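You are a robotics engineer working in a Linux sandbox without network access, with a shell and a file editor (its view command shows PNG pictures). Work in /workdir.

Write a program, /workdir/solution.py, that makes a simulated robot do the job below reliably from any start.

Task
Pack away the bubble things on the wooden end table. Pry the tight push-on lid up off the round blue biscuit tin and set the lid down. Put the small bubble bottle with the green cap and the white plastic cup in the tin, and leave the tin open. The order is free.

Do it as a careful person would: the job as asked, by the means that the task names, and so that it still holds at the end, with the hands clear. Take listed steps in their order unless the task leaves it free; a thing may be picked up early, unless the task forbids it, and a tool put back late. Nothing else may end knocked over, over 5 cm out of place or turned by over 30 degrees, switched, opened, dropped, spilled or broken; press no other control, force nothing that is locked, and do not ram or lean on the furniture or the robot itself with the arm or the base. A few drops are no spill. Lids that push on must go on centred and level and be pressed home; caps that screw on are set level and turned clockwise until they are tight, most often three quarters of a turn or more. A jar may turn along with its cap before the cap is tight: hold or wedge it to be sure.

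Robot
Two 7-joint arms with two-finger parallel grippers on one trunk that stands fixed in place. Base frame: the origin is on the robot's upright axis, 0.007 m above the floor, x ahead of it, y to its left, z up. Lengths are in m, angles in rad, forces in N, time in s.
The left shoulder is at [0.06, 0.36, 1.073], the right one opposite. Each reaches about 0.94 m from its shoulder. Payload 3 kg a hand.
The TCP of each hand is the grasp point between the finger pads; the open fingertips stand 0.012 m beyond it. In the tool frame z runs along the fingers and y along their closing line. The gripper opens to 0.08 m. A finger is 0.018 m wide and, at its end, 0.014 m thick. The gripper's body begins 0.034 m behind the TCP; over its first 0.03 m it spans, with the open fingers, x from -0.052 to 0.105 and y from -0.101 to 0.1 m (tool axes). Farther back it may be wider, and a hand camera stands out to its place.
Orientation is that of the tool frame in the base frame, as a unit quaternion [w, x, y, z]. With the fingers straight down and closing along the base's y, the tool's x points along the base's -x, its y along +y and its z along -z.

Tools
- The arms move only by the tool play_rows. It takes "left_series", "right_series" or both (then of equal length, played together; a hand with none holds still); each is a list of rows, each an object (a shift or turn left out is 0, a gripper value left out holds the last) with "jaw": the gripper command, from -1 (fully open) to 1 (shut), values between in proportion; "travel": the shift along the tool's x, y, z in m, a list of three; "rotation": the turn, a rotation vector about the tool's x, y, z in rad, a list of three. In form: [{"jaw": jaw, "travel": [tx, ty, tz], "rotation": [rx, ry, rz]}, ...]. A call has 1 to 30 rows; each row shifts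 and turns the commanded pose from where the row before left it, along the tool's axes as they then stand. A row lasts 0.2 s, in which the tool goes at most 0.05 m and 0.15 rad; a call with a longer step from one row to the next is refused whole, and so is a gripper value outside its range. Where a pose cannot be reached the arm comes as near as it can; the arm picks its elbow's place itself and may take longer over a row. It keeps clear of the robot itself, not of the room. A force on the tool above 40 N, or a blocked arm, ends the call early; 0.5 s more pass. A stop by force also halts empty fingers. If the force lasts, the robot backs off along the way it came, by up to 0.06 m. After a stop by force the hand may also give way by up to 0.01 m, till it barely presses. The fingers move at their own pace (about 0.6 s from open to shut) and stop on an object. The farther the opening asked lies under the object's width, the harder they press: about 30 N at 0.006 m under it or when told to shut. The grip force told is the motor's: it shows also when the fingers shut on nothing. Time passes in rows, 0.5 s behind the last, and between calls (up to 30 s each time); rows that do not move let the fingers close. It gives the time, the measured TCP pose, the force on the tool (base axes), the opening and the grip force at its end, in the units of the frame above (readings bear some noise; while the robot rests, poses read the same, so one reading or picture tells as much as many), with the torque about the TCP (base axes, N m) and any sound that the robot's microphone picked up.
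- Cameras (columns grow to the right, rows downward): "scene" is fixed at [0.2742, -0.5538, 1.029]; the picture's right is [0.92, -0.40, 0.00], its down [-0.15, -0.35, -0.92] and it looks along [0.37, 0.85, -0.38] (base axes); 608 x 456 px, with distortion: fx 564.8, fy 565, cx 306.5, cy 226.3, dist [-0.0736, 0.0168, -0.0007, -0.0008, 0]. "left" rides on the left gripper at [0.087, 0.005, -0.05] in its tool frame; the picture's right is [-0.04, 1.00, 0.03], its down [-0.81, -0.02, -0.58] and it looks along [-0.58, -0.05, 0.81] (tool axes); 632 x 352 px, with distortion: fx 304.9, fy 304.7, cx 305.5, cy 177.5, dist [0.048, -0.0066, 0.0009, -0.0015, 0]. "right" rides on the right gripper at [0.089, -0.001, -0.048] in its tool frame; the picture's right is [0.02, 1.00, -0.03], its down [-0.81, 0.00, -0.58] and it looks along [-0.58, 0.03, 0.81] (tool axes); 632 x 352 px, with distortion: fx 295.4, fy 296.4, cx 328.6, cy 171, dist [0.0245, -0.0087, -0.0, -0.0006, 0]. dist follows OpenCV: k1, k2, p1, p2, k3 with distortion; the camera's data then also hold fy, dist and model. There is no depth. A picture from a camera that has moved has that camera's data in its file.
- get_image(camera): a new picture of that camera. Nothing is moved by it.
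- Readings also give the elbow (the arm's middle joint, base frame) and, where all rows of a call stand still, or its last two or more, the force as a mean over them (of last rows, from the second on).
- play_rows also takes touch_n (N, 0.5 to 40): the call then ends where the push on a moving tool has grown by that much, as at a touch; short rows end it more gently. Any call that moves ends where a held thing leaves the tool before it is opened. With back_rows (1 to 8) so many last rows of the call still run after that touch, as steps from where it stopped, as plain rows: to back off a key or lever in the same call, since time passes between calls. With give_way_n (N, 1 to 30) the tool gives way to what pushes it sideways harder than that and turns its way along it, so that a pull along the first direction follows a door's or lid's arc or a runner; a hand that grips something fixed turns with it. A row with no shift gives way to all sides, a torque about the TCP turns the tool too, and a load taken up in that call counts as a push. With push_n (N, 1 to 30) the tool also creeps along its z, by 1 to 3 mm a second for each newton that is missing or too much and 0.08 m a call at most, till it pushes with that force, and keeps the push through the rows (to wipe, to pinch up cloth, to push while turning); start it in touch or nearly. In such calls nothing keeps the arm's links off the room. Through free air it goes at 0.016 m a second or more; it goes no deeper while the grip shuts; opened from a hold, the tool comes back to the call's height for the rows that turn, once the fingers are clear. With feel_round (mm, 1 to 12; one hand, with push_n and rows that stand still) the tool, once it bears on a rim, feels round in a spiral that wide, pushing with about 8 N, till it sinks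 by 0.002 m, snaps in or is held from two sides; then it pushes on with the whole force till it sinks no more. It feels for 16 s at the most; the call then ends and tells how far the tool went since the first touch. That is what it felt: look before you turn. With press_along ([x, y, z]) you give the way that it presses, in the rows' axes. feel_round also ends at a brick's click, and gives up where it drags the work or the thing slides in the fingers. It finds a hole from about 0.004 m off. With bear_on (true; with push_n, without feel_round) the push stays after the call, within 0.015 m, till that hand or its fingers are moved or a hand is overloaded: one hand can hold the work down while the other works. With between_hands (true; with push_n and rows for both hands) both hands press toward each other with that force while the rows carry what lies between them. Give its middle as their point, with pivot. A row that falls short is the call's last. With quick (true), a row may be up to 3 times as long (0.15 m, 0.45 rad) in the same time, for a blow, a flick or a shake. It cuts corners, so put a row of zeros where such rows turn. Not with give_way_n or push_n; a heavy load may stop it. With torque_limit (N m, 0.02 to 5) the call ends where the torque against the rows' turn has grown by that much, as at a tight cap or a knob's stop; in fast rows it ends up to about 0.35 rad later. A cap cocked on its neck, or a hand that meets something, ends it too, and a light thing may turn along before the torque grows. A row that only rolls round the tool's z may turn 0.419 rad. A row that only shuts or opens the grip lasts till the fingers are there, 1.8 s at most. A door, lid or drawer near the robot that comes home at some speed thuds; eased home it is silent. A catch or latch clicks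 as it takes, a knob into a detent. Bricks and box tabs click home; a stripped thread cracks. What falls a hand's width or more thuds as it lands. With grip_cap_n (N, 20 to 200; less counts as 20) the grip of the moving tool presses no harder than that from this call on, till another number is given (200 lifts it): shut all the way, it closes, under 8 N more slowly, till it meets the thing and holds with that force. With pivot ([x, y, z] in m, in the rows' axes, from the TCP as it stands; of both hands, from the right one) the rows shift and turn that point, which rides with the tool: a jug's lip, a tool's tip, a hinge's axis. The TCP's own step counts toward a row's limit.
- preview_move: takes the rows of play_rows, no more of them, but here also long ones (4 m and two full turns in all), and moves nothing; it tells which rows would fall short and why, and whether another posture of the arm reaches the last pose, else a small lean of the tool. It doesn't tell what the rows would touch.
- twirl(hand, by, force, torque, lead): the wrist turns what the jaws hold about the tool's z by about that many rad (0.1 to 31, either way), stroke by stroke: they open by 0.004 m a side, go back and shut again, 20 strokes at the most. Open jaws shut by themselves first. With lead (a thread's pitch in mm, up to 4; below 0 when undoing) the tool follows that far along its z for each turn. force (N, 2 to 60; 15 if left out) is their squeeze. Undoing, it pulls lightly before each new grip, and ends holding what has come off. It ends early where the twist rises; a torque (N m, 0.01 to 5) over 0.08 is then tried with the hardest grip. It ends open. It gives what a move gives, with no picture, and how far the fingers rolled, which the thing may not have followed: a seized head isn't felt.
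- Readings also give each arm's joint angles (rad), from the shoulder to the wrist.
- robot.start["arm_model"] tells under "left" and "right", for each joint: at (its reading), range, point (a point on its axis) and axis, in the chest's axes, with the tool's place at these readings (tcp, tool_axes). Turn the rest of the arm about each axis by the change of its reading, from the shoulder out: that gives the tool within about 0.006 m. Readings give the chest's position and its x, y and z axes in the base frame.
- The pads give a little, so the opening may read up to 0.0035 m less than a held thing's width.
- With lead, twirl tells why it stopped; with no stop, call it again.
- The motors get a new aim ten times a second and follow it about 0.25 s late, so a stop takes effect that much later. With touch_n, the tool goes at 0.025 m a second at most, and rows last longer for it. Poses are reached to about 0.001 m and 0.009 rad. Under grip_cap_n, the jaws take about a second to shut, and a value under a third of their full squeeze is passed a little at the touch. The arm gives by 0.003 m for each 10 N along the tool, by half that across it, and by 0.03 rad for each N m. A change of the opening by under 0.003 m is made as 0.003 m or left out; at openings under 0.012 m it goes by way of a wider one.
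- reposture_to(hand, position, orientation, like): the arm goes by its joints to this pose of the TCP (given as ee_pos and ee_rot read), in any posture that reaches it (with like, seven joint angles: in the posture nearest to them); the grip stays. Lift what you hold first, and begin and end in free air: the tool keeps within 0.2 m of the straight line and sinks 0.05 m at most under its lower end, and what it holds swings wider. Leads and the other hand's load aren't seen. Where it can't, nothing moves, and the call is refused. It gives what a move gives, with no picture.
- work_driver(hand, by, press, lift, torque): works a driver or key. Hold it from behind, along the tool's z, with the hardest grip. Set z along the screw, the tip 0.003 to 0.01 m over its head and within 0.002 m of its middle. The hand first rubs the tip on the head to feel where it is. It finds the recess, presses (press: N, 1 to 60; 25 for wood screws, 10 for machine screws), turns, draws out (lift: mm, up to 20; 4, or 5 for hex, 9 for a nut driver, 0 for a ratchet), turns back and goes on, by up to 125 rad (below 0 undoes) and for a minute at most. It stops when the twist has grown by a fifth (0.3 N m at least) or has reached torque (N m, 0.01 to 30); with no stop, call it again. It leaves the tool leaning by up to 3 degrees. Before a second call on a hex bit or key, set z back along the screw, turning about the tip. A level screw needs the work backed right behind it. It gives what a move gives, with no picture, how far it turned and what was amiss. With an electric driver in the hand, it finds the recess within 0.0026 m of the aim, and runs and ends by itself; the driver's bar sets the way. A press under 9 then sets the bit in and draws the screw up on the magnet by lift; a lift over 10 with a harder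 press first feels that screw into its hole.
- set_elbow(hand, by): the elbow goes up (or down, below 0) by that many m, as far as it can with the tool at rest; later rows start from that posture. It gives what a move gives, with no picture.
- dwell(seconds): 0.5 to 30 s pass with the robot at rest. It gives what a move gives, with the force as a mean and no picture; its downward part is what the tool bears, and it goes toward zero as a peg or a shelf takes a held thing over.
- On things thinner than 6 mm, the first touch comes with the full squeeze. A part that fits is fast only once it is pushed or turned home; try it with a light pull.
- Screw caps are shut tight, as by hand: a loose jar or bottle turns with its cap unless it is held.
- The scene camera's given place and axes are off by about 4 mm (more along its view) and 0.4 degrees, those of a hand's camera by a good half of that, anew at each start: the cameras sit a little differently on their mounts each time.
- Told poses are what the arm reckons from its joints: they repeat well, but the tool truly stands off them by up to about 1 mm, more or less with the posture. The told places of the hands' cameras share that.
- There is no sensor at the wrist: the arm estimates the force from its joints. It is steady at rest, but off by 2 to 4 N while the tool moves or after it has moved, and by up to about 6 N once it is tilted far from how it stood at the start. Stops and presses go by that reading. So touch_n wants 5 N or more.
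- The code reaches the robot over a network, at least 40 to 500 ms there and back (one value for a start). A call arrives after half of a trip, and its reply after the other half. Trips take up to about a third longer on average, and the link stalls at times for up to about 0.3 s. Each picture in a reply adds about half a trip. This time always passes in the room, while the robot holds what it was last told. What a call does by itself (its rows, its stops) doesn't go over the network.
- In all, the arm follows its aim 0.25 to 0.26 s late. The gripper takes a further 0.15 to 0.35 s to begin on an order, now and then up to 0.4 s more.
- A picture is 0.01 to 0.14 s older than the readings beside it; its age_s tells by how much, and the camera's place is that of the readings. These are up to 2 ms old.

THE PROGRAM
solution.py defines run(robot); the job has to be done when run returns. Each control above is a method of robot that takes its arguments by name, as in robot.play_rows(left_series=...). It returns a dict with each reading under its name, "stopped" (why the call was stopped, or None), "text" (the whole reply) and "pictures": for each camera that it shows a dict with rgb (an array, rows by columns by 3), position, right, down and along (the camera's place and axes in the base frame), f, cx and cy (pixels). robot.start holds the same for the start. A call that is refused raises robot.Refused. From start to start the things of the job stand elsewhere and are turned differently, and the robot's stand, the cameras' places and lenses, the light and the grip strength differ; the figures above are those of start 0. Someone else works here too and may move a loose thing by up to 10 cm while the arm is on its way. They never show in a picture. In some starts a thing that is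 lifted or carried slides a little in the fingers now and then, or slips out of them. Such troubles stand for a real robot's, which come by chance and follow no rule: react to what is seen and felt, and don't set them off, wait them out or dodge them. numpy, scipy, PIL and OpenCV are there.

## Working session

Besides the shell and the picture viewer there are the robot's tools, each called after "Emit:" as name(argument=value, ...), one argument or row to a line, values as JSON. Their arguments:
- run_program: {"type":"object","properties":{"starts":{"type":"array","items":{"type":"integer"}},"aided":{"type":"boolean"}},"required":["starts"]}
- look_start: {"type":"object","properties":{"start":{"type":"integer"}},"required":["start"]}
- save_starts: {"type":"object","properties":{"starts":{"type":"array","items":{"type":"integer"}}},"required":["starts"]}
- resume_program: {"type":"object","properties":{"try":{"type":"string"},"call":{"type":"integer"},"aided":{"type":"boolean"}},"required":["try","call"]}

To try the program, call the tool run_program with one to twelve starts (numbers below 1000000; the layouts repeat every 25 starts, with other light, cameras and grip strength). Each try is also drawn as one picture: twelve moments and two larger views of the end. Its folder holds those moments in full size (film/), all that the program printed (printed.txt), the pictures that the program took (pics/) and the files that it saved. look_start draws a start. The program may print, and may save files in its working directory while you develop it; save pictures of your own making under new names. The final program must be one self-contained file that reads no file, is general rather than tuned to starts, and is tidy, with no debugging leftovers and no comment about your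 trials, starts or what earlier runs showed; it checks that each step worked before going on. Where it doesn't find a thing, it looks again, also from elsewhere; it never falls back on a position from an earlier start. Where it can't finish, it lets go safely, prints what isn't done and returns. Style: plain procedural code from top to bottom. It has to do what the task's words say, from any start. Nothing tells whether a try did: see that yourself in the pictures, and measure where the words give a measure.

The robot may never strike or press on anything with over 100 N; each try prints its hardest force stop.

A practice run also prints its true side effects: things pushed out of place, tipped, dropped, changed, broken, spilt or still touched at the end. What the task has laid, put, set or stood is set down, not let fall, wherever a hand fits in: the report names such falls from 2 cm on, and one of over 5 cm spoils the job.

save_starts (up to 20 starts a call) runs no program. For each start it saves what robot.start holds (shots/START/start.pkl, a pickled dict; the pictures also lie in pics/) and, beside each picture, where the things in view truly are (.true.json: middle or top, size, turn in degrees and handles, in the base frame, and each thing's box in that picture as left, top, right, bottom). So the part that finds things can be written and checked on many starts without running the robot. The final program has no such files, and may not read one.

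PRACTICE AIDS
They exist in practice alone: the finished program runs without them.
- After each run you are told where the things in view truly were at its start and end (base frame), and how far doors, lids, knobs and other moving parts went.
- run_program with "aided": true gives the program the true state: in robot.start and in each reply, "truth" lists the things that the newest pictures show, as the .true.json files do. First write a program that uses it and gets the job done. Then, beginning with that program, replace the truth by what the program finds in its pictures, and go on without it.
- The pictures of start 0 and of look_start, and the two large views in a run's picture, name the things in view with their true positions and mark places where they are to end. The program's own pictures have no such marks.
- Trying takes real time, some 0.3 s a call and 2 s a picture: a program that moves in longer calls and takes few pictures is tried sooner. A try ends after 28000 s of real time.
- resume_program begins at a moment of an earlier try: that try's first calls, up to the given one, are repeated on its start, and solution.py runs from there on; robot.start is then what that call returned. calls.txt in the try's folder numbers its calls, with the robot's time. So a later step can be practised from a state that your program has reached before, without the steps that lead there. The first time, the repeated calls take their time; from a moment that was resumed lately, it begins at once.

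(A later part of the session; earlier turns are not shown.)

```bash
cd /workdir && awk '$1>250 && $1<272' runs/015_start422/log.txt | grep -v preview | cut -c1-200; grep -n "" runs/015_start422/calls.txt | awk 'NR>=186 && NR<=212' | cut -c1-220; grep "PLAN" runs/015_start422/log.txt | tail -7 | cut -c1-200
```

```text
 251.7   play right 1 1 [0.4322, 0.0998, 0.5659] w 0.0422 F [-0.5, -0.1, 0.7]  []
 261.2 grip bottle [0.128 1.309 0.   ] -> [0.128 1.309 0.   ] true tilt 2 rel [ 0.002  0.003 -0.059]
 261.2 near 2 tin [0.6   0.209 0.537] ax [0. 0. 1.] score 0.68 total 1.35 ERR [0.5 0.2 3. ] tilt 0
 261.2 near 2 lid [0.806 0.283 0.537] ax [0. 0. 1.] score 0.44 total 0.88 ERR [-1.   5.4  1.5] tilt 0
 261.2 near 2 cup [0.635 0.212 0.541] ax [0. 0. 1.] score 0.34 total 0.68 ERR [ 0.  17.1  2.5] tilt 0
 268.7 feel [ 0.591  0.256  0.669  1.047 -1.309 -0.   ] short 0.0557
186:186 265.6 s play_rows
187:187 267.9 s play_rows
188:188 268.7 s play_rows
189:189 270.0 s play_rows
190:190 270.2 s preview_move
191:191 270.5 s preview_move
192:192 270.6 s preview_move
193:193 270.9 s preview_move
194:194 271.0 s preview_move
195:195 271.2 s preview_move
196:196 271.4 s preview_move
197:197 271.6 s preview_move
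198:198 271.8 s preview_move
199:199 272.3 s preview_move
200:200 278.4 s play_rows
201:201 278.6 s get_image
202:202 278.8 s get_image
203:203 279.1 s get_image
204:204 286.4 s play_rows
205:205 289.6 s play_rows
206:206 291.1 s dwell
207:207 292.4 s play_rows
208:208 293.6 s play_rows
209:209 295.1 s play_rows
210:210 299.0 s play_rows
211:211 299.9 s play_rows
212:212 300.1 s get_image
 233.7 PLAN ['bottle'] ('bottle', 'the tin', '1.0', 'right', 75, 0.0, '[ 0.43   0.1    0.566  2.622  0.262 -0.   ]', '0.014', '[ 0.591  0.256  0.669  1.047 -1.309 -0.   ]', '0.006') table [0.639 0.18 
 299.9 PLAN ['bottle'] ('bottle', 'the tin', '1.0', 'right', 75, 0.0, '[ 0.426  0.103  0.566  2.629  0.262 -0.   ]', '0.014', '[ 0.591  0.256  0.669  1.047 -1.309 -0.   ]', '0.006') table [0.639 0.18 
 366.0 PLAN ['bottle'] ('bottle', 'the tin', '1.0', 'right', 75, 0.0, '[ 0.427  0.103  0.566  2.642  0.262 -0.   ]', '0.014', '[ 0.591  0.256  0.669  1.047 -1.309 -0.   ]', '0.006') table [0.639 0.18 
 431.1 PLAN ['bottle'] ('bottle', 'the tin', '1.0', 'right', 75, 0.0, '[ 0.424  0.103  0.566  2.635  0.262 -0.   ]', '0.014', '[ 0.591  0.256  0.669  1.047 -1.309 -0.   ]', '0.006') table [0.639 0.18 
 496.7 PLAN ['bottle'] ('bottle', 'the tin', '1.0', 'right', 75, 0.0, '[ 0.427  0.103  0.566  2.636  0.262 -0.   ]', '0.014', '[ 0.591  0.256  0.669  1.047 -1.309 -0.   ]', '0.006') table [0.639 0.18 
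 562.6 PLAN ['bottle'] ('bottle', 'the tin', '1.0', 'right', 75, 0.0, '[0.427 0.109 0.566 2.623 0.262 0.   ]', '0.014', '[ 0.591  0.256  0.669  1.047 -1.309 -0.   ]', '0.006') table [0.639 0.18  0.537
 627.7 PLAN ['bottle'] ('bottle', 'the tin', '1.0', 'right', 75, 0.0, '[ 0.426  0.102  0.566  2.64   0.262 -0.   ]', '0.014', '[ 0.591  0.256  0.669  1.047 -1.309 -0.   ]', '0.006') table [0.639 0.18 
```

View /workdir/runs/015_start422/film.png

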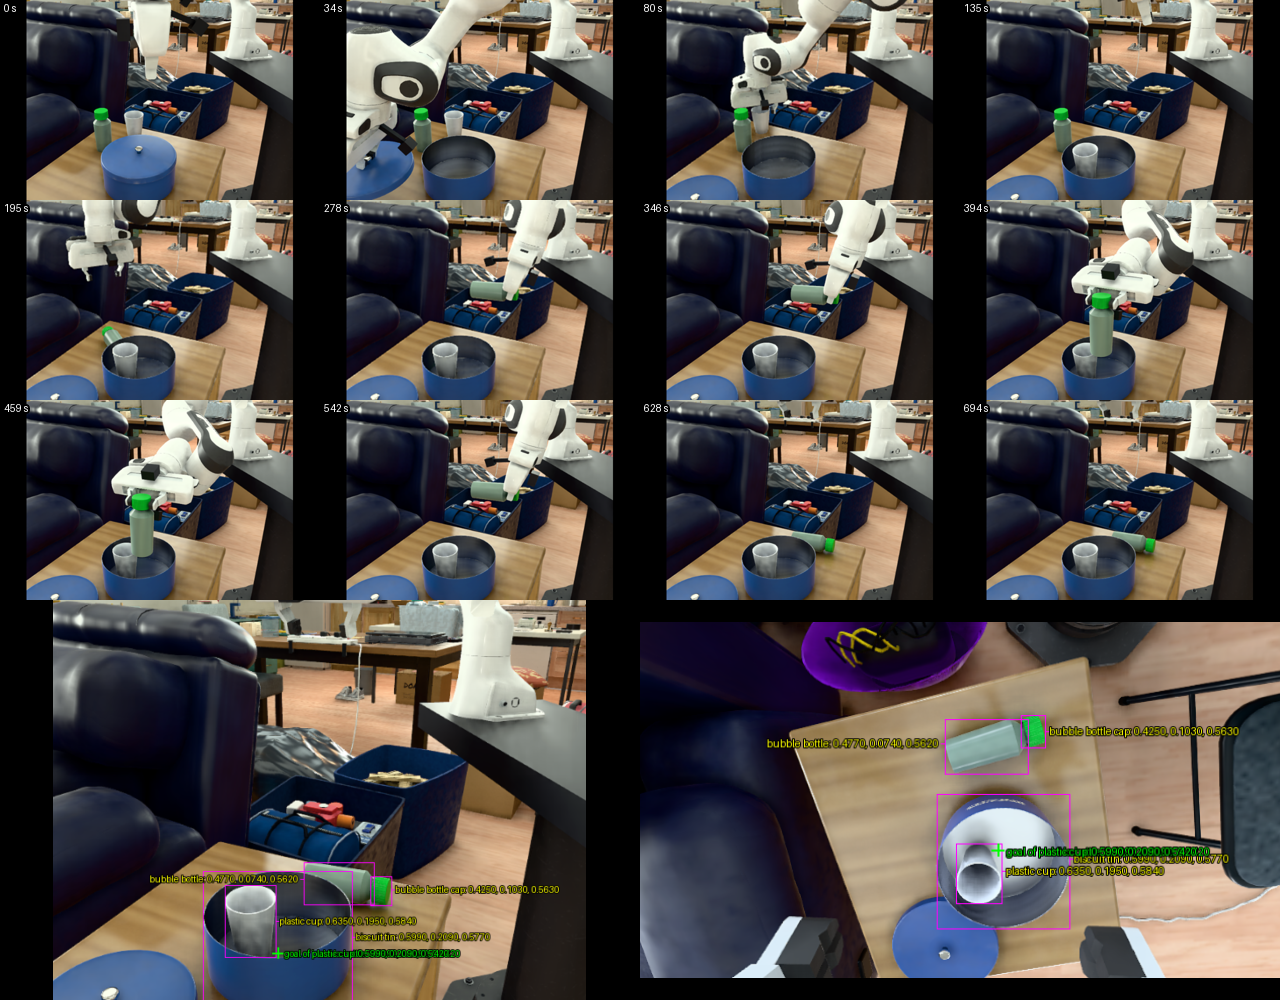

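```bash
cd /workdir && cat dev/see.py
```

```text
"""Take the lid off the biscuit tin, set it on the table, and stand the cup and the bubble bottle in the tin.

Things are found by fitting their known round outlines to the cameras' pictures. A thing's pose is its
"foot" (the middle of its underside) and its "axis" (from the foot towards its top).
"""
import cv2
import numpy as np
from scipy.spatial.transform import Rotation

UP = np.array([0.0, 0.0, 1.0])

# Sizes of the things, in m.
TABLE_HALF = np.array([0.2365, 0.2665])
TIN_RADIUS, TIN_HEIGHT, TIN_FLOOR = 0.098, 0.085, 0.004
LID_RADIUS, LID_SEAT, LID_FACE = 0.101, 0.071, 0.018

# A shape is a stack of bands: (low, radius there, high, radius there, colour, upper end).
# The upper end is "open" (a rim), "shut" (a face of the band's colour) or "covered" by the next band.
SHAPES = {
    "cup": [(0.0, 0.0235, 0.090, 0.0335, "white", "open")],
    "bottle": [(0.0, 0.028, 0.100, 0.028, "pale", "covered"), (0.116, 0.0212, 0.140, 0.0212, "green", "shut")],
    "tin": [(0.0, TIN_RADIUS, TIN_HEIGHT, TIN_RADIUS, "blue", "open")],
    "lid": [(0.0, LID_RADIUS, 0.015, 0.1, "blue", "shut"), (0.029, 0.0105, 0.032, 0.0105, None, "open")],
    "cup's rim": [(0.088, 0.0333, 0.090, 0.0335, "white", "open")],  # all that shows of it in the tin
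}
SEEN, PARTLY_SEEN = 0.45, 0.28  # the least scores at which a thing counts as that


# ---------------------------------------------------------------- seeing

def unit(v):
    return v / np.maximum(np.linalg.norm(v, axis=-1, keepdims=True), 1e-9)


def level(angle):
    """Level unit vectors at these angles about the vertical."""
    return np.stack([np.cos(angle), np.sin(angle), np.zeros_like(angle)], axis=-1)


def ramp(x, zero, one):
    return np.clip((x - zero) / (one - zero), 0, 1)


def make_view(picture):
    """Undistort a picture and work out its edge directions and how well each pixel fits each colour."""
    lens = np.array([[picture["f"], 0, picture["cx"]], [0, picture.get("fy", picture["f"]), picture["cy"]], [0, 0, 1]])
    rgb = np.ascontiguousarray(picture["rgb"], dtype=np.float32)
    maps = cv2.initUndistortRectifyMap(lens, np.array(picture.get("dist", np.zeros(5)), float), None, lens,
                                       rgb.shape[1::-1], cv2.CV_32FC1)
    rgb = cv2.remap(rgb, *maps, cv2.INTER_LINEAR, borderMode=cv2.BORDER_REPLICATE)
    red, green, blue = cv2.split(np.log(cv2.GaussianBlur(rgb, (0, 0), 0.9) + 12))
    light, warm, tint = (red + green + blue) / 3, red - blue, green - (red + blue) / 2
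    edges = 0
    for channel in (light, warm, tint):
        gx, gy = cv2.Sobel(channel, -1, 1, 0, scale=0.125), cv2.Sobel(channel, -1, 0, 1, scale=0.125)
        edges = edges + cv2.merge([gx * gx - gy * gy, 2 * gx * gy, gx * gx + gy * gy])
    plain = ramp(abs(warm), 0.36, 0.14)
    colours = {"bluish": ramp(-warm, 0.1, 0.35),
               "blue": ramp(-warm, 0.25, 0.55) * ramp(light, 3.5, 3.9) * ramp(abs(tint), 0.5, 0.3),
               "green": ramp(np.minimum(green - red, green - blue), 0.25, 0.55),
               "white": plain * ramp(abs(tint), 0.16, 0.08) * ramp(light, 3.9, 4.5),
               "pale": plain * ramp(tint, 0.02, 0.1) * ramp(light, 3.7, 4.1)}
    turn = np.array([picture["right"], picture["down"], picture["along"]], float)
    return {"eye": np.array(picture["position"], float), "matrix": lens @ turn, "f": picture["f"],
            "edges": edges, "colours": colours, "fields": {}}


def project(view, points):
    q = (points - view["eye"]) @ view["matrix"].T
    pixels = q[..., :2] / np.maximum(q[..., 2:], 1e-3)
    return np.where(q[..., 2:] > 0.01, np.clip(pixels, -1e4, 1e4), -1e4).astype(np.float32)


def sample(image, pixels):
    return cv2.remap(image, pixels, None, cv2.INTER_LINEAR, borderMode=cv2.BORDER_CONSTANT)


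def edge_match(view, points, tangents, grain):
    """From -1 to 1 for each point: does an edge run along the tangent within about `grain` metres of it?"""
    distance = np.linalg.norm(points[:, 0].mean(axis=0) - view["eye"])
    blur = 2 ** (round(2 * np.log2(np.clip(0.5 * grain * view["f"] / distance, 0.5, 8))) / 2)
    if blur not in view["fields"]:
        tensor = cv2.GaussianBlur(view["edges"], (0, 0), blur)
        view["fields"][blur] = tensor[..., :2] / (tensor[..., 2:] + 0.0012 / (1 + blur))
    pixels = project(view, points)
    way = unit(project(view, points + 0.002 * tangents) - pixels)
    field = sample(view["fields"][blur], pixels)
    return field[..., 0] * (way[..., 1] ** 2 - way[..., 0] ** 2) - field[..., 1] * 2 * way[..., 0] * way[..., 1]


def shape_score(name, view, feet, axes, grain):
    """How well the view shows the named shape at each pose: 0 for not at all, near 1 for plainly."""
    sight = view["eye"] - feet
    above = np.sum(sight * axes, axis=1, keepdims=True)
    aside = np.linalg.norm(sight - above * axes, axis=1, keepdims=True)
    front = unit(sight - above * axes)
    frames = np.stack([front, np.cross(axes, front), axes], axis=1)

    def turned(angle, radius, height):
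        angle, radius, height = np.broadcast_arrays(angle, radius, height)
        return np.stack([radius * np.cos(angle), radius * np.sin(angle), height], axis=-1) @ frames

    def colour_share(colour, angle, radius, height):
        return sample(view["colours"][colour], project(view, feet[:, None] + turned(angle, radius, height))).mean(axis=1)

    ring = np.linspace(-np.pi, np.pi, 24, endpoint=False)[None] + np.pi / 24
    part = np.tile(np.linspace(0.08, 0.92, 6), 2)[None]
    side = np.repeat([-1.0, 1.0], 6)[None]
    points, tangents, weights, colours = [], [], [], []
    for low, r_low, high, r_high, colour, end in SHAPES[name]:
        slope = (r_high - r_low) / (high - low)
        spread = np.arccos(np.clip((r_low + slope * (above - low)) / np.maximum(aside, 1e-6), -1, 1))
        heights, radii = low + part * (high - low), r_low + part * (r_high - r_low)
        near = abs(ring) < spread
        for height, radius, shown in ((low, r_low, near | ((above < low) & (low == 0))),
                                      (high, r_high, near | (above > high) & (end != "covered"))):
            points.append(turned(ring, radius, height))
            tangents.append(turned(ring + np.pi / 2, 1.0, 0.0))
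            weights.append(shown * np.sqrt(radius) / 4)
        points.append(turned(side * spread, radii, heights))
        tangents.append(turned(side * spread, slope, 1.0))
        weights.append((spread > 0.05) * np.ones_like(part) * (high - low))
        if colour:
            inside = colour_share(colour, side * spread * (0.8 - 0.6 * part[:, ::-1]), radii, heights)
            if end == "shut":
                inside = (inside + 2 * colour_share(colour, ring[:, ::2], 0.8 * r_high, high)) / 3
            colours.append(inside - 0.7 * colour_share(colour, side * spread, radii + 0.004 + grain, heights))
    weights = np.hstack(weights)
    match = edge_match(view, feet[:, None] + np.hstack(points), np.hstack(tangents), grain)
    return 0.65 * (match * weights).sum(axis=1) / (weights.sum(axis=1) + 1e-9) + 0.35 * np.mean(colours, axis=0)


def table_score(view, middles, axes, grain):
    """The same for the table top's four edges; `axes` run along its shorter side."""
    along, across = axes[:, None], np.cross(UP, axes)[:, None]
    steps = np.linspace(-0.92, 0.92, 14)[None, :, None]
    points, tangents = [], []
    for sign in (-1, 1):
        points += [sign * TABLE_HALF[0] * along + steps * TABLE_HALF[1] * across,
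                   sign * TABLE_HALF[1] * across + steps * TABLE_HALF[0] * along]
        tangents += [across + 0 * steps, along + 0 * steps]
    return edge_match(view, middles[:, None] + np.hstack(points), np.hstack(tangents), grain).mean(axis=1)


def scores(name, views, feet, axes, grain):
    """Scores of poses, one row for each view."""
    axes = np.broadcast_to(axes, feet.shape)
    chunks = [slice(i, i + 3000) for i in range(0, len(feet), 3000)]
    return np.array([np.concatenate([table_score(view, feet[c], axes[c], grain) if name == "table" else
                                     shape_score(name, view, feet[c], axes[c], grain) for c in chunks])
                     for view in views])


def polish(name, views, foot, axis, shift, turn):
    """Improve a pose by sampling ever more closely round it. `shift` and `turn` give each coordinate's freedom."""
    random = np.random.default_rng(0)
    pose, spread = np.r_[foot, axis], np.r_[np.ones(3) * shift, np.ones(3) * turn]
    for grain in (0.006, 0.006, 0.004, 0.003, 0.002, 0.0015, 0.001, 0.001):
        tries = pose + spread * random.standard_normal((40 * np.count_nonzero(spread), 6))
        tries[0] = pose
        tries[:, 3:] = unit(tries[:, 3:])
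        best = tries[np.argsort(-scores(name, views, tries[:, :3], tries[:, 3:], grain).sum(axis=0))[:len(tries) // 8]]
        pose, spread = best.mean(axis=0), np.where(spread > 0, 0.35 * spread + 0.75 * best.std(axis=0), 0)
    foot, axis = pose[:3], unit(pose[3:])
    each = scores(name, views, foot[None], axis, 0.003)[:, 0]
    return {"shape": name, "foot": foot, "axis": axis, "score": np.sort(each)[-2:].mean(), "total": each.sum()}


def colour_votes(name, views, feet, axes):
    """A quick first test of many poses: how many points inside the shape show its colour."""
    side = unit(np.cross(axes, [0.0, 0.6, 0.8]))
    votes = np.zeros(len(feet))
    for low, r_low, high, r_high, colour, _ in SHAPES[name]:
        for i, way in enumerate([side, -side, np.cross(axes, side), np.cross(side, axes)] if colour else []):
            points = feet + (low + (0.3, 0.8)[i % 2] * (high - low)) * axes + 0.7 * r_low * way
            for view in views:
                pixels = project(view, points)[:, None]
                votes += np.concatenate([sample(view["colours"][colour], pixels[k:k + 30000])[:, 0]
                                         for k in range(0, len(pixels), 30000)])
    return votes


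def best_of(things):
    return max(things, key=lambda thing: thing["total"])


def find(name, views, feet, axes, grain, shift, turn=0.0):
    """The best pose of a thing, polished from the few best of the given candidates that lie well apart."""
    axes = np.broadcast_to(axes, feet.shape)
    if name in SHAPES:
        likely = np.argsort(-colour_votes(name, views, feet, axes))[:3000]
        feet, axes = feet[likely], axes[likely]
    total = scores(name, views, feet, axes, grain).sum(axis=0)
    found = []
    for _ in range(3):
        i = np.argmax(total)
        found.append(polish(name, views, feet[i], axes[i], shift, turn))
        total[np.linalg.norm(feet - feet[i], axis=1) + 0.05 * np.linalg.norm(axes - axes[i], axis=1) < 0.02] = -np.inf
    return best_of(found)


def grid(middle, half, step):
    """Points on a regular grid within `half` (x, y, z) of the middle."""
    lines = [np.arange(-round(h / step), round(h / step) + 1) * step for h in half]
    return middle + np.stack(np.meshgrid(*lines), axis=-1).reshape(-1, 3)


def combined(feet, axes):
    """Every foot with every axis."""
    return np.repeat(feet, len(axes), axis=0), np.tile(axes, (len(feet), 1))
```

```bash
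cd /workdir && sed -n 1,380p dev/act.py
```

```text
# ---------------------------------------------------------------- moving
# A pose of the tool is (x, y, z, yaw, pitch, roll), with the three angles counted from fingers straight down.

DOWN = np.diag([-1.0, 1.0, -1.0])
SHOULDERS = {"left": np.array([0.06, 0.36, 1.073]), "right": np.array([0.06, -0.36, 1.073])}
OTHER = {"left": "right", "right": "left"}
ARM_LENGTH = 0.717  # from the shoulder to the wrist
TRAVEL_HEIGHT = 0.24  # over the table, the hand is clear of all that stands on it


def heading(hand, points):
    """The direction from a hand's shoulder to each point."""
    return np.arctan2(points[..., 1] - SHOULDERS[hand][1], points[..., 0] - SHOULDERS[hand][0])


def tool_axes(poses):
    return Rotation.from_euler("ZYX", poses[..., 3:]).as_matrix() @ DOWN


def angles_of(turns):
    """Yaw, pitch and roll of rotation matrices."""
    return np.stack([np.arctan2(turns[..., 1, 0], turns[..., 0, 0]), -np.arcsin(np.clip(turns[..., 2, 0], -1, 1)),
                     np.arctan2(turns[..., 2, 1], turns[..., 2, 2])], axis=-1)


def tool_pose(job):
    reading, hand = job["reading"], job["hand"]
    axes = Rotation.from_quat(np.roll(reading[hand + "_ee_rot"], -1)).as_matrix()
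    return np.r_[reading[hand + "_ee_pos"], angles_of(axes @ DOWN)]


def shifted(poses, shift):
    return poses + np.concatenate([shift, 0 * shift], axis=-1)


def raised(pose, z):
    return np.r_[pose[:2], max(pose[2], z), pose[3:]]


def backed_off(poses, distance):
    """Poses drawn back as steeply as can be without moving along the fingers' closing line."""
    closing = tool_axes(poses)[..., 1]
    return shifted(poses, distance * unit(UP - closing[..., 2:] * closing))


def rows_through(poses, step, turn):
    rows = []
    for start, end in zip(poses, poses[1:]):
        count = int(max(np.linalg.norm(end[:3] - start[:3]) / step, abs(end[3:] - start[3:]).sum() / turn)) + 1
        axes = tool_axes(np.linspace(start, end, count + 1))
        for before, after in zip(axes, axes[1:]):
            rows.append({"travel": ((end[:3] - start[:3]) @ before / count).tolist(),
                         "rotation": Rotation.from_matrix(before.T @ after).as_rotvec().tolist()})
    return rows


def play(job, rows, **options):
    for i in range(0, len(rows), 30):
        job["reading"] = job["robot"].play_rows(**{job["hand"] + "_series": rows[i:i + 30]}, **options)
        if job["reading"]["stopped"]:
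            break


def is_at(job, pose, within):
    error = tool_pose(job) - pose
    return np.linalg.norm(error[:3]) < within and abs(error[3:]).max() < 10 * within


def move(job, pose, step=0.04, **options):
    """Go straight to the pose, and tell whether the hand got there."""
    if not is_at(job, pose, 0.0005):
        play(job, rows_through([tool_pose(job), pose], step, 0.12), **options)
    return is_at(job, pose, 0.005)


def travel(job, pose):
    """Take the empty hand to the pose; over more than a short way, above everything on the table."""
    safe = job["table"]["foot"][2] + TRAVEL_HEIGHT
    stops = [pose] if is_at(job, pose, 0.02) else [raised(tool_pose(job), safe), raised(pose, safe), pose]
    return all(move(job, stop) for stop in stops)


def feel_down(job, pose, beyond):
    """Go down to the pose and a little beyond, at last slowly, until something is touched; tell how far short."""
    near = backed_off(pose, 0.012)
    for _ in range(2):
        now = tool_pose(job)
        rows = rows_through([now, near], 0.005, 0.12) if now[2] > near[2] else []
        play(job, rows + rows_through([near if rows else now, backed_off(pose, -beyond)], 0.002, 0.12), touch_n=6)
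        short = tool_pose(job)[2] - pose[2]
        if short < 0.005:
            break
    return short


def in_reach(job, stops):
    rows = rows_through([tool_pose(job)] + stops, 0.3, 0.6)
    return "fall short" not in job["robot"].preview_move(**{job["hand"] + "_series": rows})["text"]


def rest(job, yaw):
    """Draw the hand back high near its shoulder, with its camera facing along the yaw."""
    place = SHOULDERS[job["hand"]] + 0.36 * level(job["bearings"][job["hand"]]) - 0.07 * UP
    move(job, np.r_[place, yaw, 0, 0])


def use_hand(job, hand):
    """Make this the working hand. The other one rests where it overlooks the table."""
    if hand != job["hand"]:
        resting = SHOULDERS[job["hand"]] + 0.27 * level(job["bearings"][job["hand"]])
        way = job["table"]["foot"] - resting
        move(job, raised(tool_pose(job), job["table"]["foot"][2] + TRAVEL_HEIGHT))
        rest(job, np.arctan2(way[1], way[0]))
        job["hand"] = hand


# ---------------------------------------------------------------- surveying

SWINGS = (0.0, 0.8, -0.8)  # the sides from which the table is looked at in turn


def look(job, *cameras):
    return [make_view(job["robot"].get_image(camera=camera)["pictures"][camera]) for camera in cameras]


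def overview(job, swing):
    """Views of the table: from the working hand held high over it and, the first time, from the other cameras."""
    middle = job["table"]["foot"]
    yaw = heading(job["hand"], middle) + swing
    travel(job, np.r_[middle - 0.16 * level(yaw) + 0.43 * UP, yaw, 0.26, 0])
    return look(job, job["hand"]) if swing else look(job, job["hand"], OTHER[job["hand"]], "scene")


def find_table(job):
    """Find the tin anywhere before the robot, and then the table top under it."""
    space = grid(np.array([0.6, 0.0, 0.55]), (0.39, 0.81, 0.24), 0.03)
    tin = find("tin", [make_view(p) for p in job["reading"]["pictures"].values()], space, UP, 0.03, 0.015)
    for swing in SWINGS:
        if tin["score"] < SEEN:
            for job["hand"] in SHOULDERS:
                rest(job, swing)
            tin = find("tin", look(job, "left", "right", "scene"), space, UP, 0.03, 0.015)
    if tin["score"] < SEEN:
        raise RuntimeError("the biscuit tin isn't to be seen")
    job["table"] = tin
    job["hand"] = "right" if tin["foot"][1] > 0 else "left"
    use_hand(job, OTHER[job["hand"]])
    views = []
    for swing in SWINGS:
        views += overview(job, swing)
        tin = polish("tin", views, tin["foot"], UP, 0.004, 0.0)
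        poses = combined(grid(tin["foot"], (0.2, 0.2, 0), 0.015), level(np.radians(np.arange(0, 180, 3))))
        table = find("table", views, *poses, 0.02, (0.008, 0.008, 0.004), (0.03, 0.03, 0))
        if table["score"] > SEEN:
            table["foot"][2] = (table["foot"][2] + tin["foot"][2]) / 2
            job["table"] = table
            return
    raise RuntimeError("the table's edges aren't to be made out")


def is_upright(thing):
    return thing["axis"][2] > 0.985


def from_tin(job, feet):
    return np.linalg.norm(feet[..., :2] - job["things"]["tin"]["foot"][:2], axis=-1)


def lying_axes(name, directions):
    """Axes of the cup or the bottle when it lies on its side with its top towards each direction."""
    low, r_low, high, r_high = SHAPES[name][0][:4]
    return unit(level(directions) + UP * (r_high - r_low) / (high - low))


def find_thing(job, shape, views, feet, axes, *settings):
    """Like find. As the bottle's pale body can pass for the cup, the cup isn't sought where the bottle is."""
    axes = np.broadcast_to(axes, feet.shape)
    if shape.startswith("cup") and "bottle" not in job["unseen"]:
        bottle = job["things"]["bottle"]
        free = np.linalg.norm(feet - bottle["foot"] + 0.05 * (axes - bottle["axis"]), axis=1) > 0.045
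        feet, axes = feet[free], axes[free]
    return find(shape, views, feet, axes, *settings)


def search_standing(job, name, views):
    floor = grid(job["table"]["foot"], (0.36, 0.36, 0), 0.012 if name in ("tin", "lid") else 0.008)
    if name == "tin":
        return find(name, views, floor, UP, 0.01, (0.005, 0.005, 0))
    apart = from_tin(job, floor)
    places = [(name, floor[apart > 0.12])]
    if name == "lid":
        mouth = grid(job["things"]["tin"]["foot"] + TIN_HEIGHT * UP, (0.06, 0.06, 0), 0.02)
        if sample(views[0]["colours"]["bluish"], project(views[0], mouth)[None]).mean() > 0.5:
            places.append((name, floor[apart < 0.018] + LID_SEAT * UP))
    else:
        places.append(("cup's rim" if name == "cup" else name, floor[apart < 0.068] + TIN_FLOOR * UP))
    return best_of(find_thing(job, shape, views, feet, UP, 0.01, (0.005, 0.005, 0)) for shape, feet in places)


def search_fallen(job, name, views):
    table, tin = job["table"]["foot"], job["things"]["tin"]["foot"]
    around = np.radians(np.arange(0, 360, 15))
    leaning = np.vstack([UP] + [UP * np.cos(lean) + level(around) * np.sin(lean) for lean in (0.25, 0.5, 0.75, 1.0)])
    if name == "lid":
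        poses = combined(grid(table + 0.06 * UP, (0.3, 0.3, 0.04), 0.02), leaning)
        return find(name, views, *poses, 0.02, 0.008, (0.08, 0.08, 0))
    on_table = combined(grid(table + SHAPES[name][0][1] * UP, (0.36, 0.36, 0), 0.008), lying_axes(name, around))
    in_tin = combined(grid(tin + 0.018 * UP, (0.07, 0.07, 0), 0.008), leaning)
    return best_of([find_thing(job, name, views, *on_table, 0.01, (0.005, 0.005, 0), (0.08, 0.08, 0)),
                    find_thing(job, name, views, *in_tin, 0.01, 0.005, 0.06)])


def search(job, name, views):
    """Look for a thing over the whole table: standing or, failing that, lying or leaning."""
    standing = search_standing(job, name, views)
    if name == "tin" or standing["score"] > 0.65:
        return standing
    fallen = search_fallen(job, name, views)
    return fallen if fallen["total"] > 1.15 * standing["total"] else standing


def search_near(job, views, known, rise=0.0):
    """Look for a thing again within a hand's width of where it was; `rise` allows for doubt about its height."""
    feet, turn = grid(known["foot"], (0.12, 0.12, 0), 0.005), 0.0 if is_upright(known) else (0.05, 0.05, 0)
    seen = find_thing(job, known["shape"], views, feet, known["axis"], 0.006, (0.003, 0.003, rise), turn)
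    seen["foot"][2] = known["foot"][2]
    return seen


def survey(job):
    """Find where everything is now. If something doesn't show, look again from other sides."""
    views = []
    for swing in SWINGS:
        views, job["unseen"] = overview(job, swing) + views, ["tin", "lid", "bottle", "cup"]
        for name in list(job["unseen"]):
            thing = search(job, name, views)
            if thing["score"] > SEEN:
                job["things"][name] = thing
                job["unseen"].remove(name)
            elif name == "tin":
                break
        if not job["unseen"]:
            return
    if "tin" in job["unseen"]:
        raise RuntimeError("the biscuit tin isn't to be seen")


# ---------------------------------------------------------------- planning
# A grip is (height, angle, short): how far above the thing's foot the fingers aim, how far they slant to its axis,
# and how far short of that aim they stay. A goal is (place, axis): where the thing is to be set down, and how.

HANDLING = {"lid": {"height": 0.031, "hover": 0.10, "force": 200, "widths": (0.014, 0.026)},
            "cup": {"height": 0.076, "hover": 0.06, "force": 20, "widths": (0.048, 0.072)},
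            "bottle": {"height": 0.128, "hover": 0.06, "force": 200, "widths": (0.034, 0.06)}}
# What has to be kept clear of: (inner radius, outer radius, top). The cup and the bottle get a margin.
SOLIDS = {"tin": [(0.094, TIN_RADIUS, TIN_HEIGHT)], "lid": [(-1, LID_RADIUS, LID_FACE), (-1, 0.011, 0.032)],
          "cup": [(-1, 0.04, 0.09)], "bottle": [(-1, 0.035, 0.112), (-1, 0.028, 0.14)]}
AMPLE_ROOM, LEAST_ROOM = 0.02, 0.002
SPINS = np.radians(np.arange(-180, 180, 10))


def block(x, y, z, step):
    lines = [np.linspace(a, b, int((b - a) / step) + 2) for a, b in (x, y, z)]
    return np.stack(np.meshgrid(*lines), axis=-1).reshape(-1, 3)


def hand_points():
    """The open hand in the tool frame: fingers, body, camera and wrist."""
    finger = np.vstack([block((-0.01, 0.01), (0.04, 0.054), (-0.005, 0.012), 0.015),
                        block((-0.011, 0.011), (0.04, 0.066), (-0.03, -0.017), 0.015)])
    return np.vstack([finger, finger * [1, -1, 1],
                      block((-0.022, 0.022), (-0.101, 0.101), (-0.048, -0.034), 0.012),
                      block((-0.032, 0.032), (-0.101, 0.101), (-0.1, -0.07), 0.025),
                      block((-0.052, -0.04), (-0.018, 0.018), (-0.083, -0.044), 0.02),
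                      block((0.065, 0.12), (-0.025, 0.025), (-0.075, -0.04), 0.02),
                      block((-0.06, 0.06), (-0.06, 0.06), (-0.27, -0.12), 0.045),
                      block((0.11, 0.15), (-0.05, 0.05), (-0.25, -0.17), 0.045)])


def outline(name):
    """Points on a thing's ends in its own frame; the first is its foot."""
    points = [np.zeros((1, 3))]
    for low, r_low, high, r_high, _, _ in SHAPES[name]:
        for height, radius in ((low, r_low), (high, r_high)):
            points += [r * level(SPINS[::1 if r > 0.05 else 3]) + height * UP for r in np.arange(radius, 0.01, -0.04)]
    return np.vstack(points)


def held_points(name, grip):
    """A thing's outline in the tool frame, set forward as far as it takes to clear the palm."""
    points = (outline(name) - grip[0] * UP) @ tool_axes(np.array([0, 0, 0, 0, -grip[1], 0]))
    return points + max(grip[2], -0.031 - points[:, 2].min()) * UP


def lean_to(axis):
    return Rotation.from_euler("ZY", [np.arctan2(axis[1], axis[0]), np.arccos(min(axis[2], 1.0))])


def holding_poses(name, grip, feet, axis, spins):
    """Poses of the tool that hold a thing by the grip: for each foot, one for each spin about the thing's axis."""
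    turns = (lean_to(axis) * Rotation.from_euler("ZY", [[spin, -grip[1]] for spin in spins])).as_matrix()
    places = feet[:, None] - turns @ DOWN @ held_points(name, grip)[0]
    return np.concatenate(np.broadcast_arrays(places, angles_of(turns)), axis=-1).reshape(-1, 6)


def in_world(points, poses):
    return poses[:, None, :3] + points @ tool_axes(poses).transpose(0, 2, 1)


def inset(job, points):
    """How far inside the table's edges each point lies."""
    along = job["table"]["axis"]
    return (TABLE_HALF - abs((points - job["table"]["foot"]) @ np.array([along, np.cross(UP, along)]).T)).min(axis=-1)


def room_among_things(job, name, points):
    """For each set of points, its least distance from any thing but the named one."""
    room = np.full(len(points), np.inf)
    for other, thing in job["things"].items():
        if other != name:
            height = (points - thing["foot"]) @ thing["axis"]
            radius = np.linalg.norm(points - thing["foot"] - height[..., None] * thing["axis"], axis=-1)
            for inner, outer, top in SOLIDS[other]:
                across, along = np.maximum(radius - outer, inner - radius), np.maximum(height - top, -0.005 - height)
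                gap = np.where((across > 0) & (along > 0), np.hypot(across, along), np.maximum(across, along))
                room = np.minimum(room, gap.min(axis=-1))
    return room


def room_for_hand(job, name, poses):
    """The hand's clearance from the things, from the table top and from furniture that may stand beside it."""
    points = in_world(hand_points(), poses)
    height = points[..., 2] - job["table"]["foot"][2]
    beside = np.maximum(inset(job, points) + 0.06, height - 0.21)
    return np.minimum(room_among_things(job, name, points), np.minimum(height, beside).min(axis=-1))


def grips(job, name):
    """The grips to choose from: near the top, and on a thing that lies also at its middle and near its foot."""
    top = HANDLING[name]["height"]
    if name == "lid":
        return [(top, np.radians(angle), 0.0) for angle in (0, 12, -12)]
    if job["things"][name]["axis"][2] > 0.5:
        return [(top, np.radians(angle), short) for angle in (0, 8, 16, 24, 32, 40, -12, -32) for short in (0.0, 0.016)]
    ways = [(top, 45), (top, 60), (top, 75), (top, 90), (top / 2, 90), (0.018, 90), (0.018, 105), (0.018, 120)]
    return [(height, np.radians(sign * angle), short)
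            for height, angle in ways for sign in (1, -1) for short in (0.0, 0.008)]


def goals(job, name):
    """Where the thing belongs and, after that, how it may be set down on the way to be gripped anew."""
    if name == "lid":
        return [("on the table", UP)]
    turns = np.array([] if is_upright(job["things"][name]) else sorted(np.arange(-2.5, 3, 0.5), key=abs))
    return [("in the tin", UP)] + [("on the table", axis) for axis in [UP, *lying_axes(name, np.pi + turns)]]


def ranked_holds(job, name, hand, grip, feet, axis, room, reach=ARM_LENGTH):
    """Ways for the hand to hold the thing at any of the feet, the roomiest and least contorted first."""
    poses = holding_poses(name, grip, feet, axis, SPINS)
    fingers = np.tile(tool_axes(poses[:len(SPINS)])[:, :, 2], (len(feet), 1))
    wrist = poses[:, :3] - 0.207 * fingers - SHOULDERS[hand]
    ahead = np.sum(wrist * fingers, axis=1)
    stretch = np.hypot(ahead, np.linalg.norm(wrist - ahead[:, None] * fingers, axis=1) - 0.088)
    twist, slant = abs(poses[:, 3] - heading(hand, poses)), np.arccos(np.clip(-fingers[:, 2], -1, 1))
    way = np.linalg.norm(poses[:, :2] - job["things"][name]["foot"][:2], axis=1)
    cost = 0.003 * twist + 0.008 * slant + 0.01 * way + 0.1 * np.maximum(stretch - 0.68, 0) + 0.6 * grip[2]
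    room = np.minimum(np.repeat(room, len(SPINS)), AMPLE_ROOM)
    usable = np.flatnonzero((stretch < reach) & (twist < 1.95) & (slant < 1.35) & (room > LEAST_ROOM))
    usable = usable[np.argsort((cost - room)[usable])[:200]]
    if len(usable):
        for distance in (0.0, 0.03) if axis[2] < 1 else (0.0,):
            room[usable] = np.minimum(room[usable], room_for_hand(job, name, backed_off(poses[usable], distance)))
    holds = [{"pose": poses[i], "foot": feet[i // len(SPINS)], "spin": SPINS[i % len(SPINS)],
              "room": room[i], "merit": room[i] - cost[i]} for i in usable if room[i] > LEAST_ROOM]
    return sorted(holds, key=lambda hold: -hold["merit"])
```

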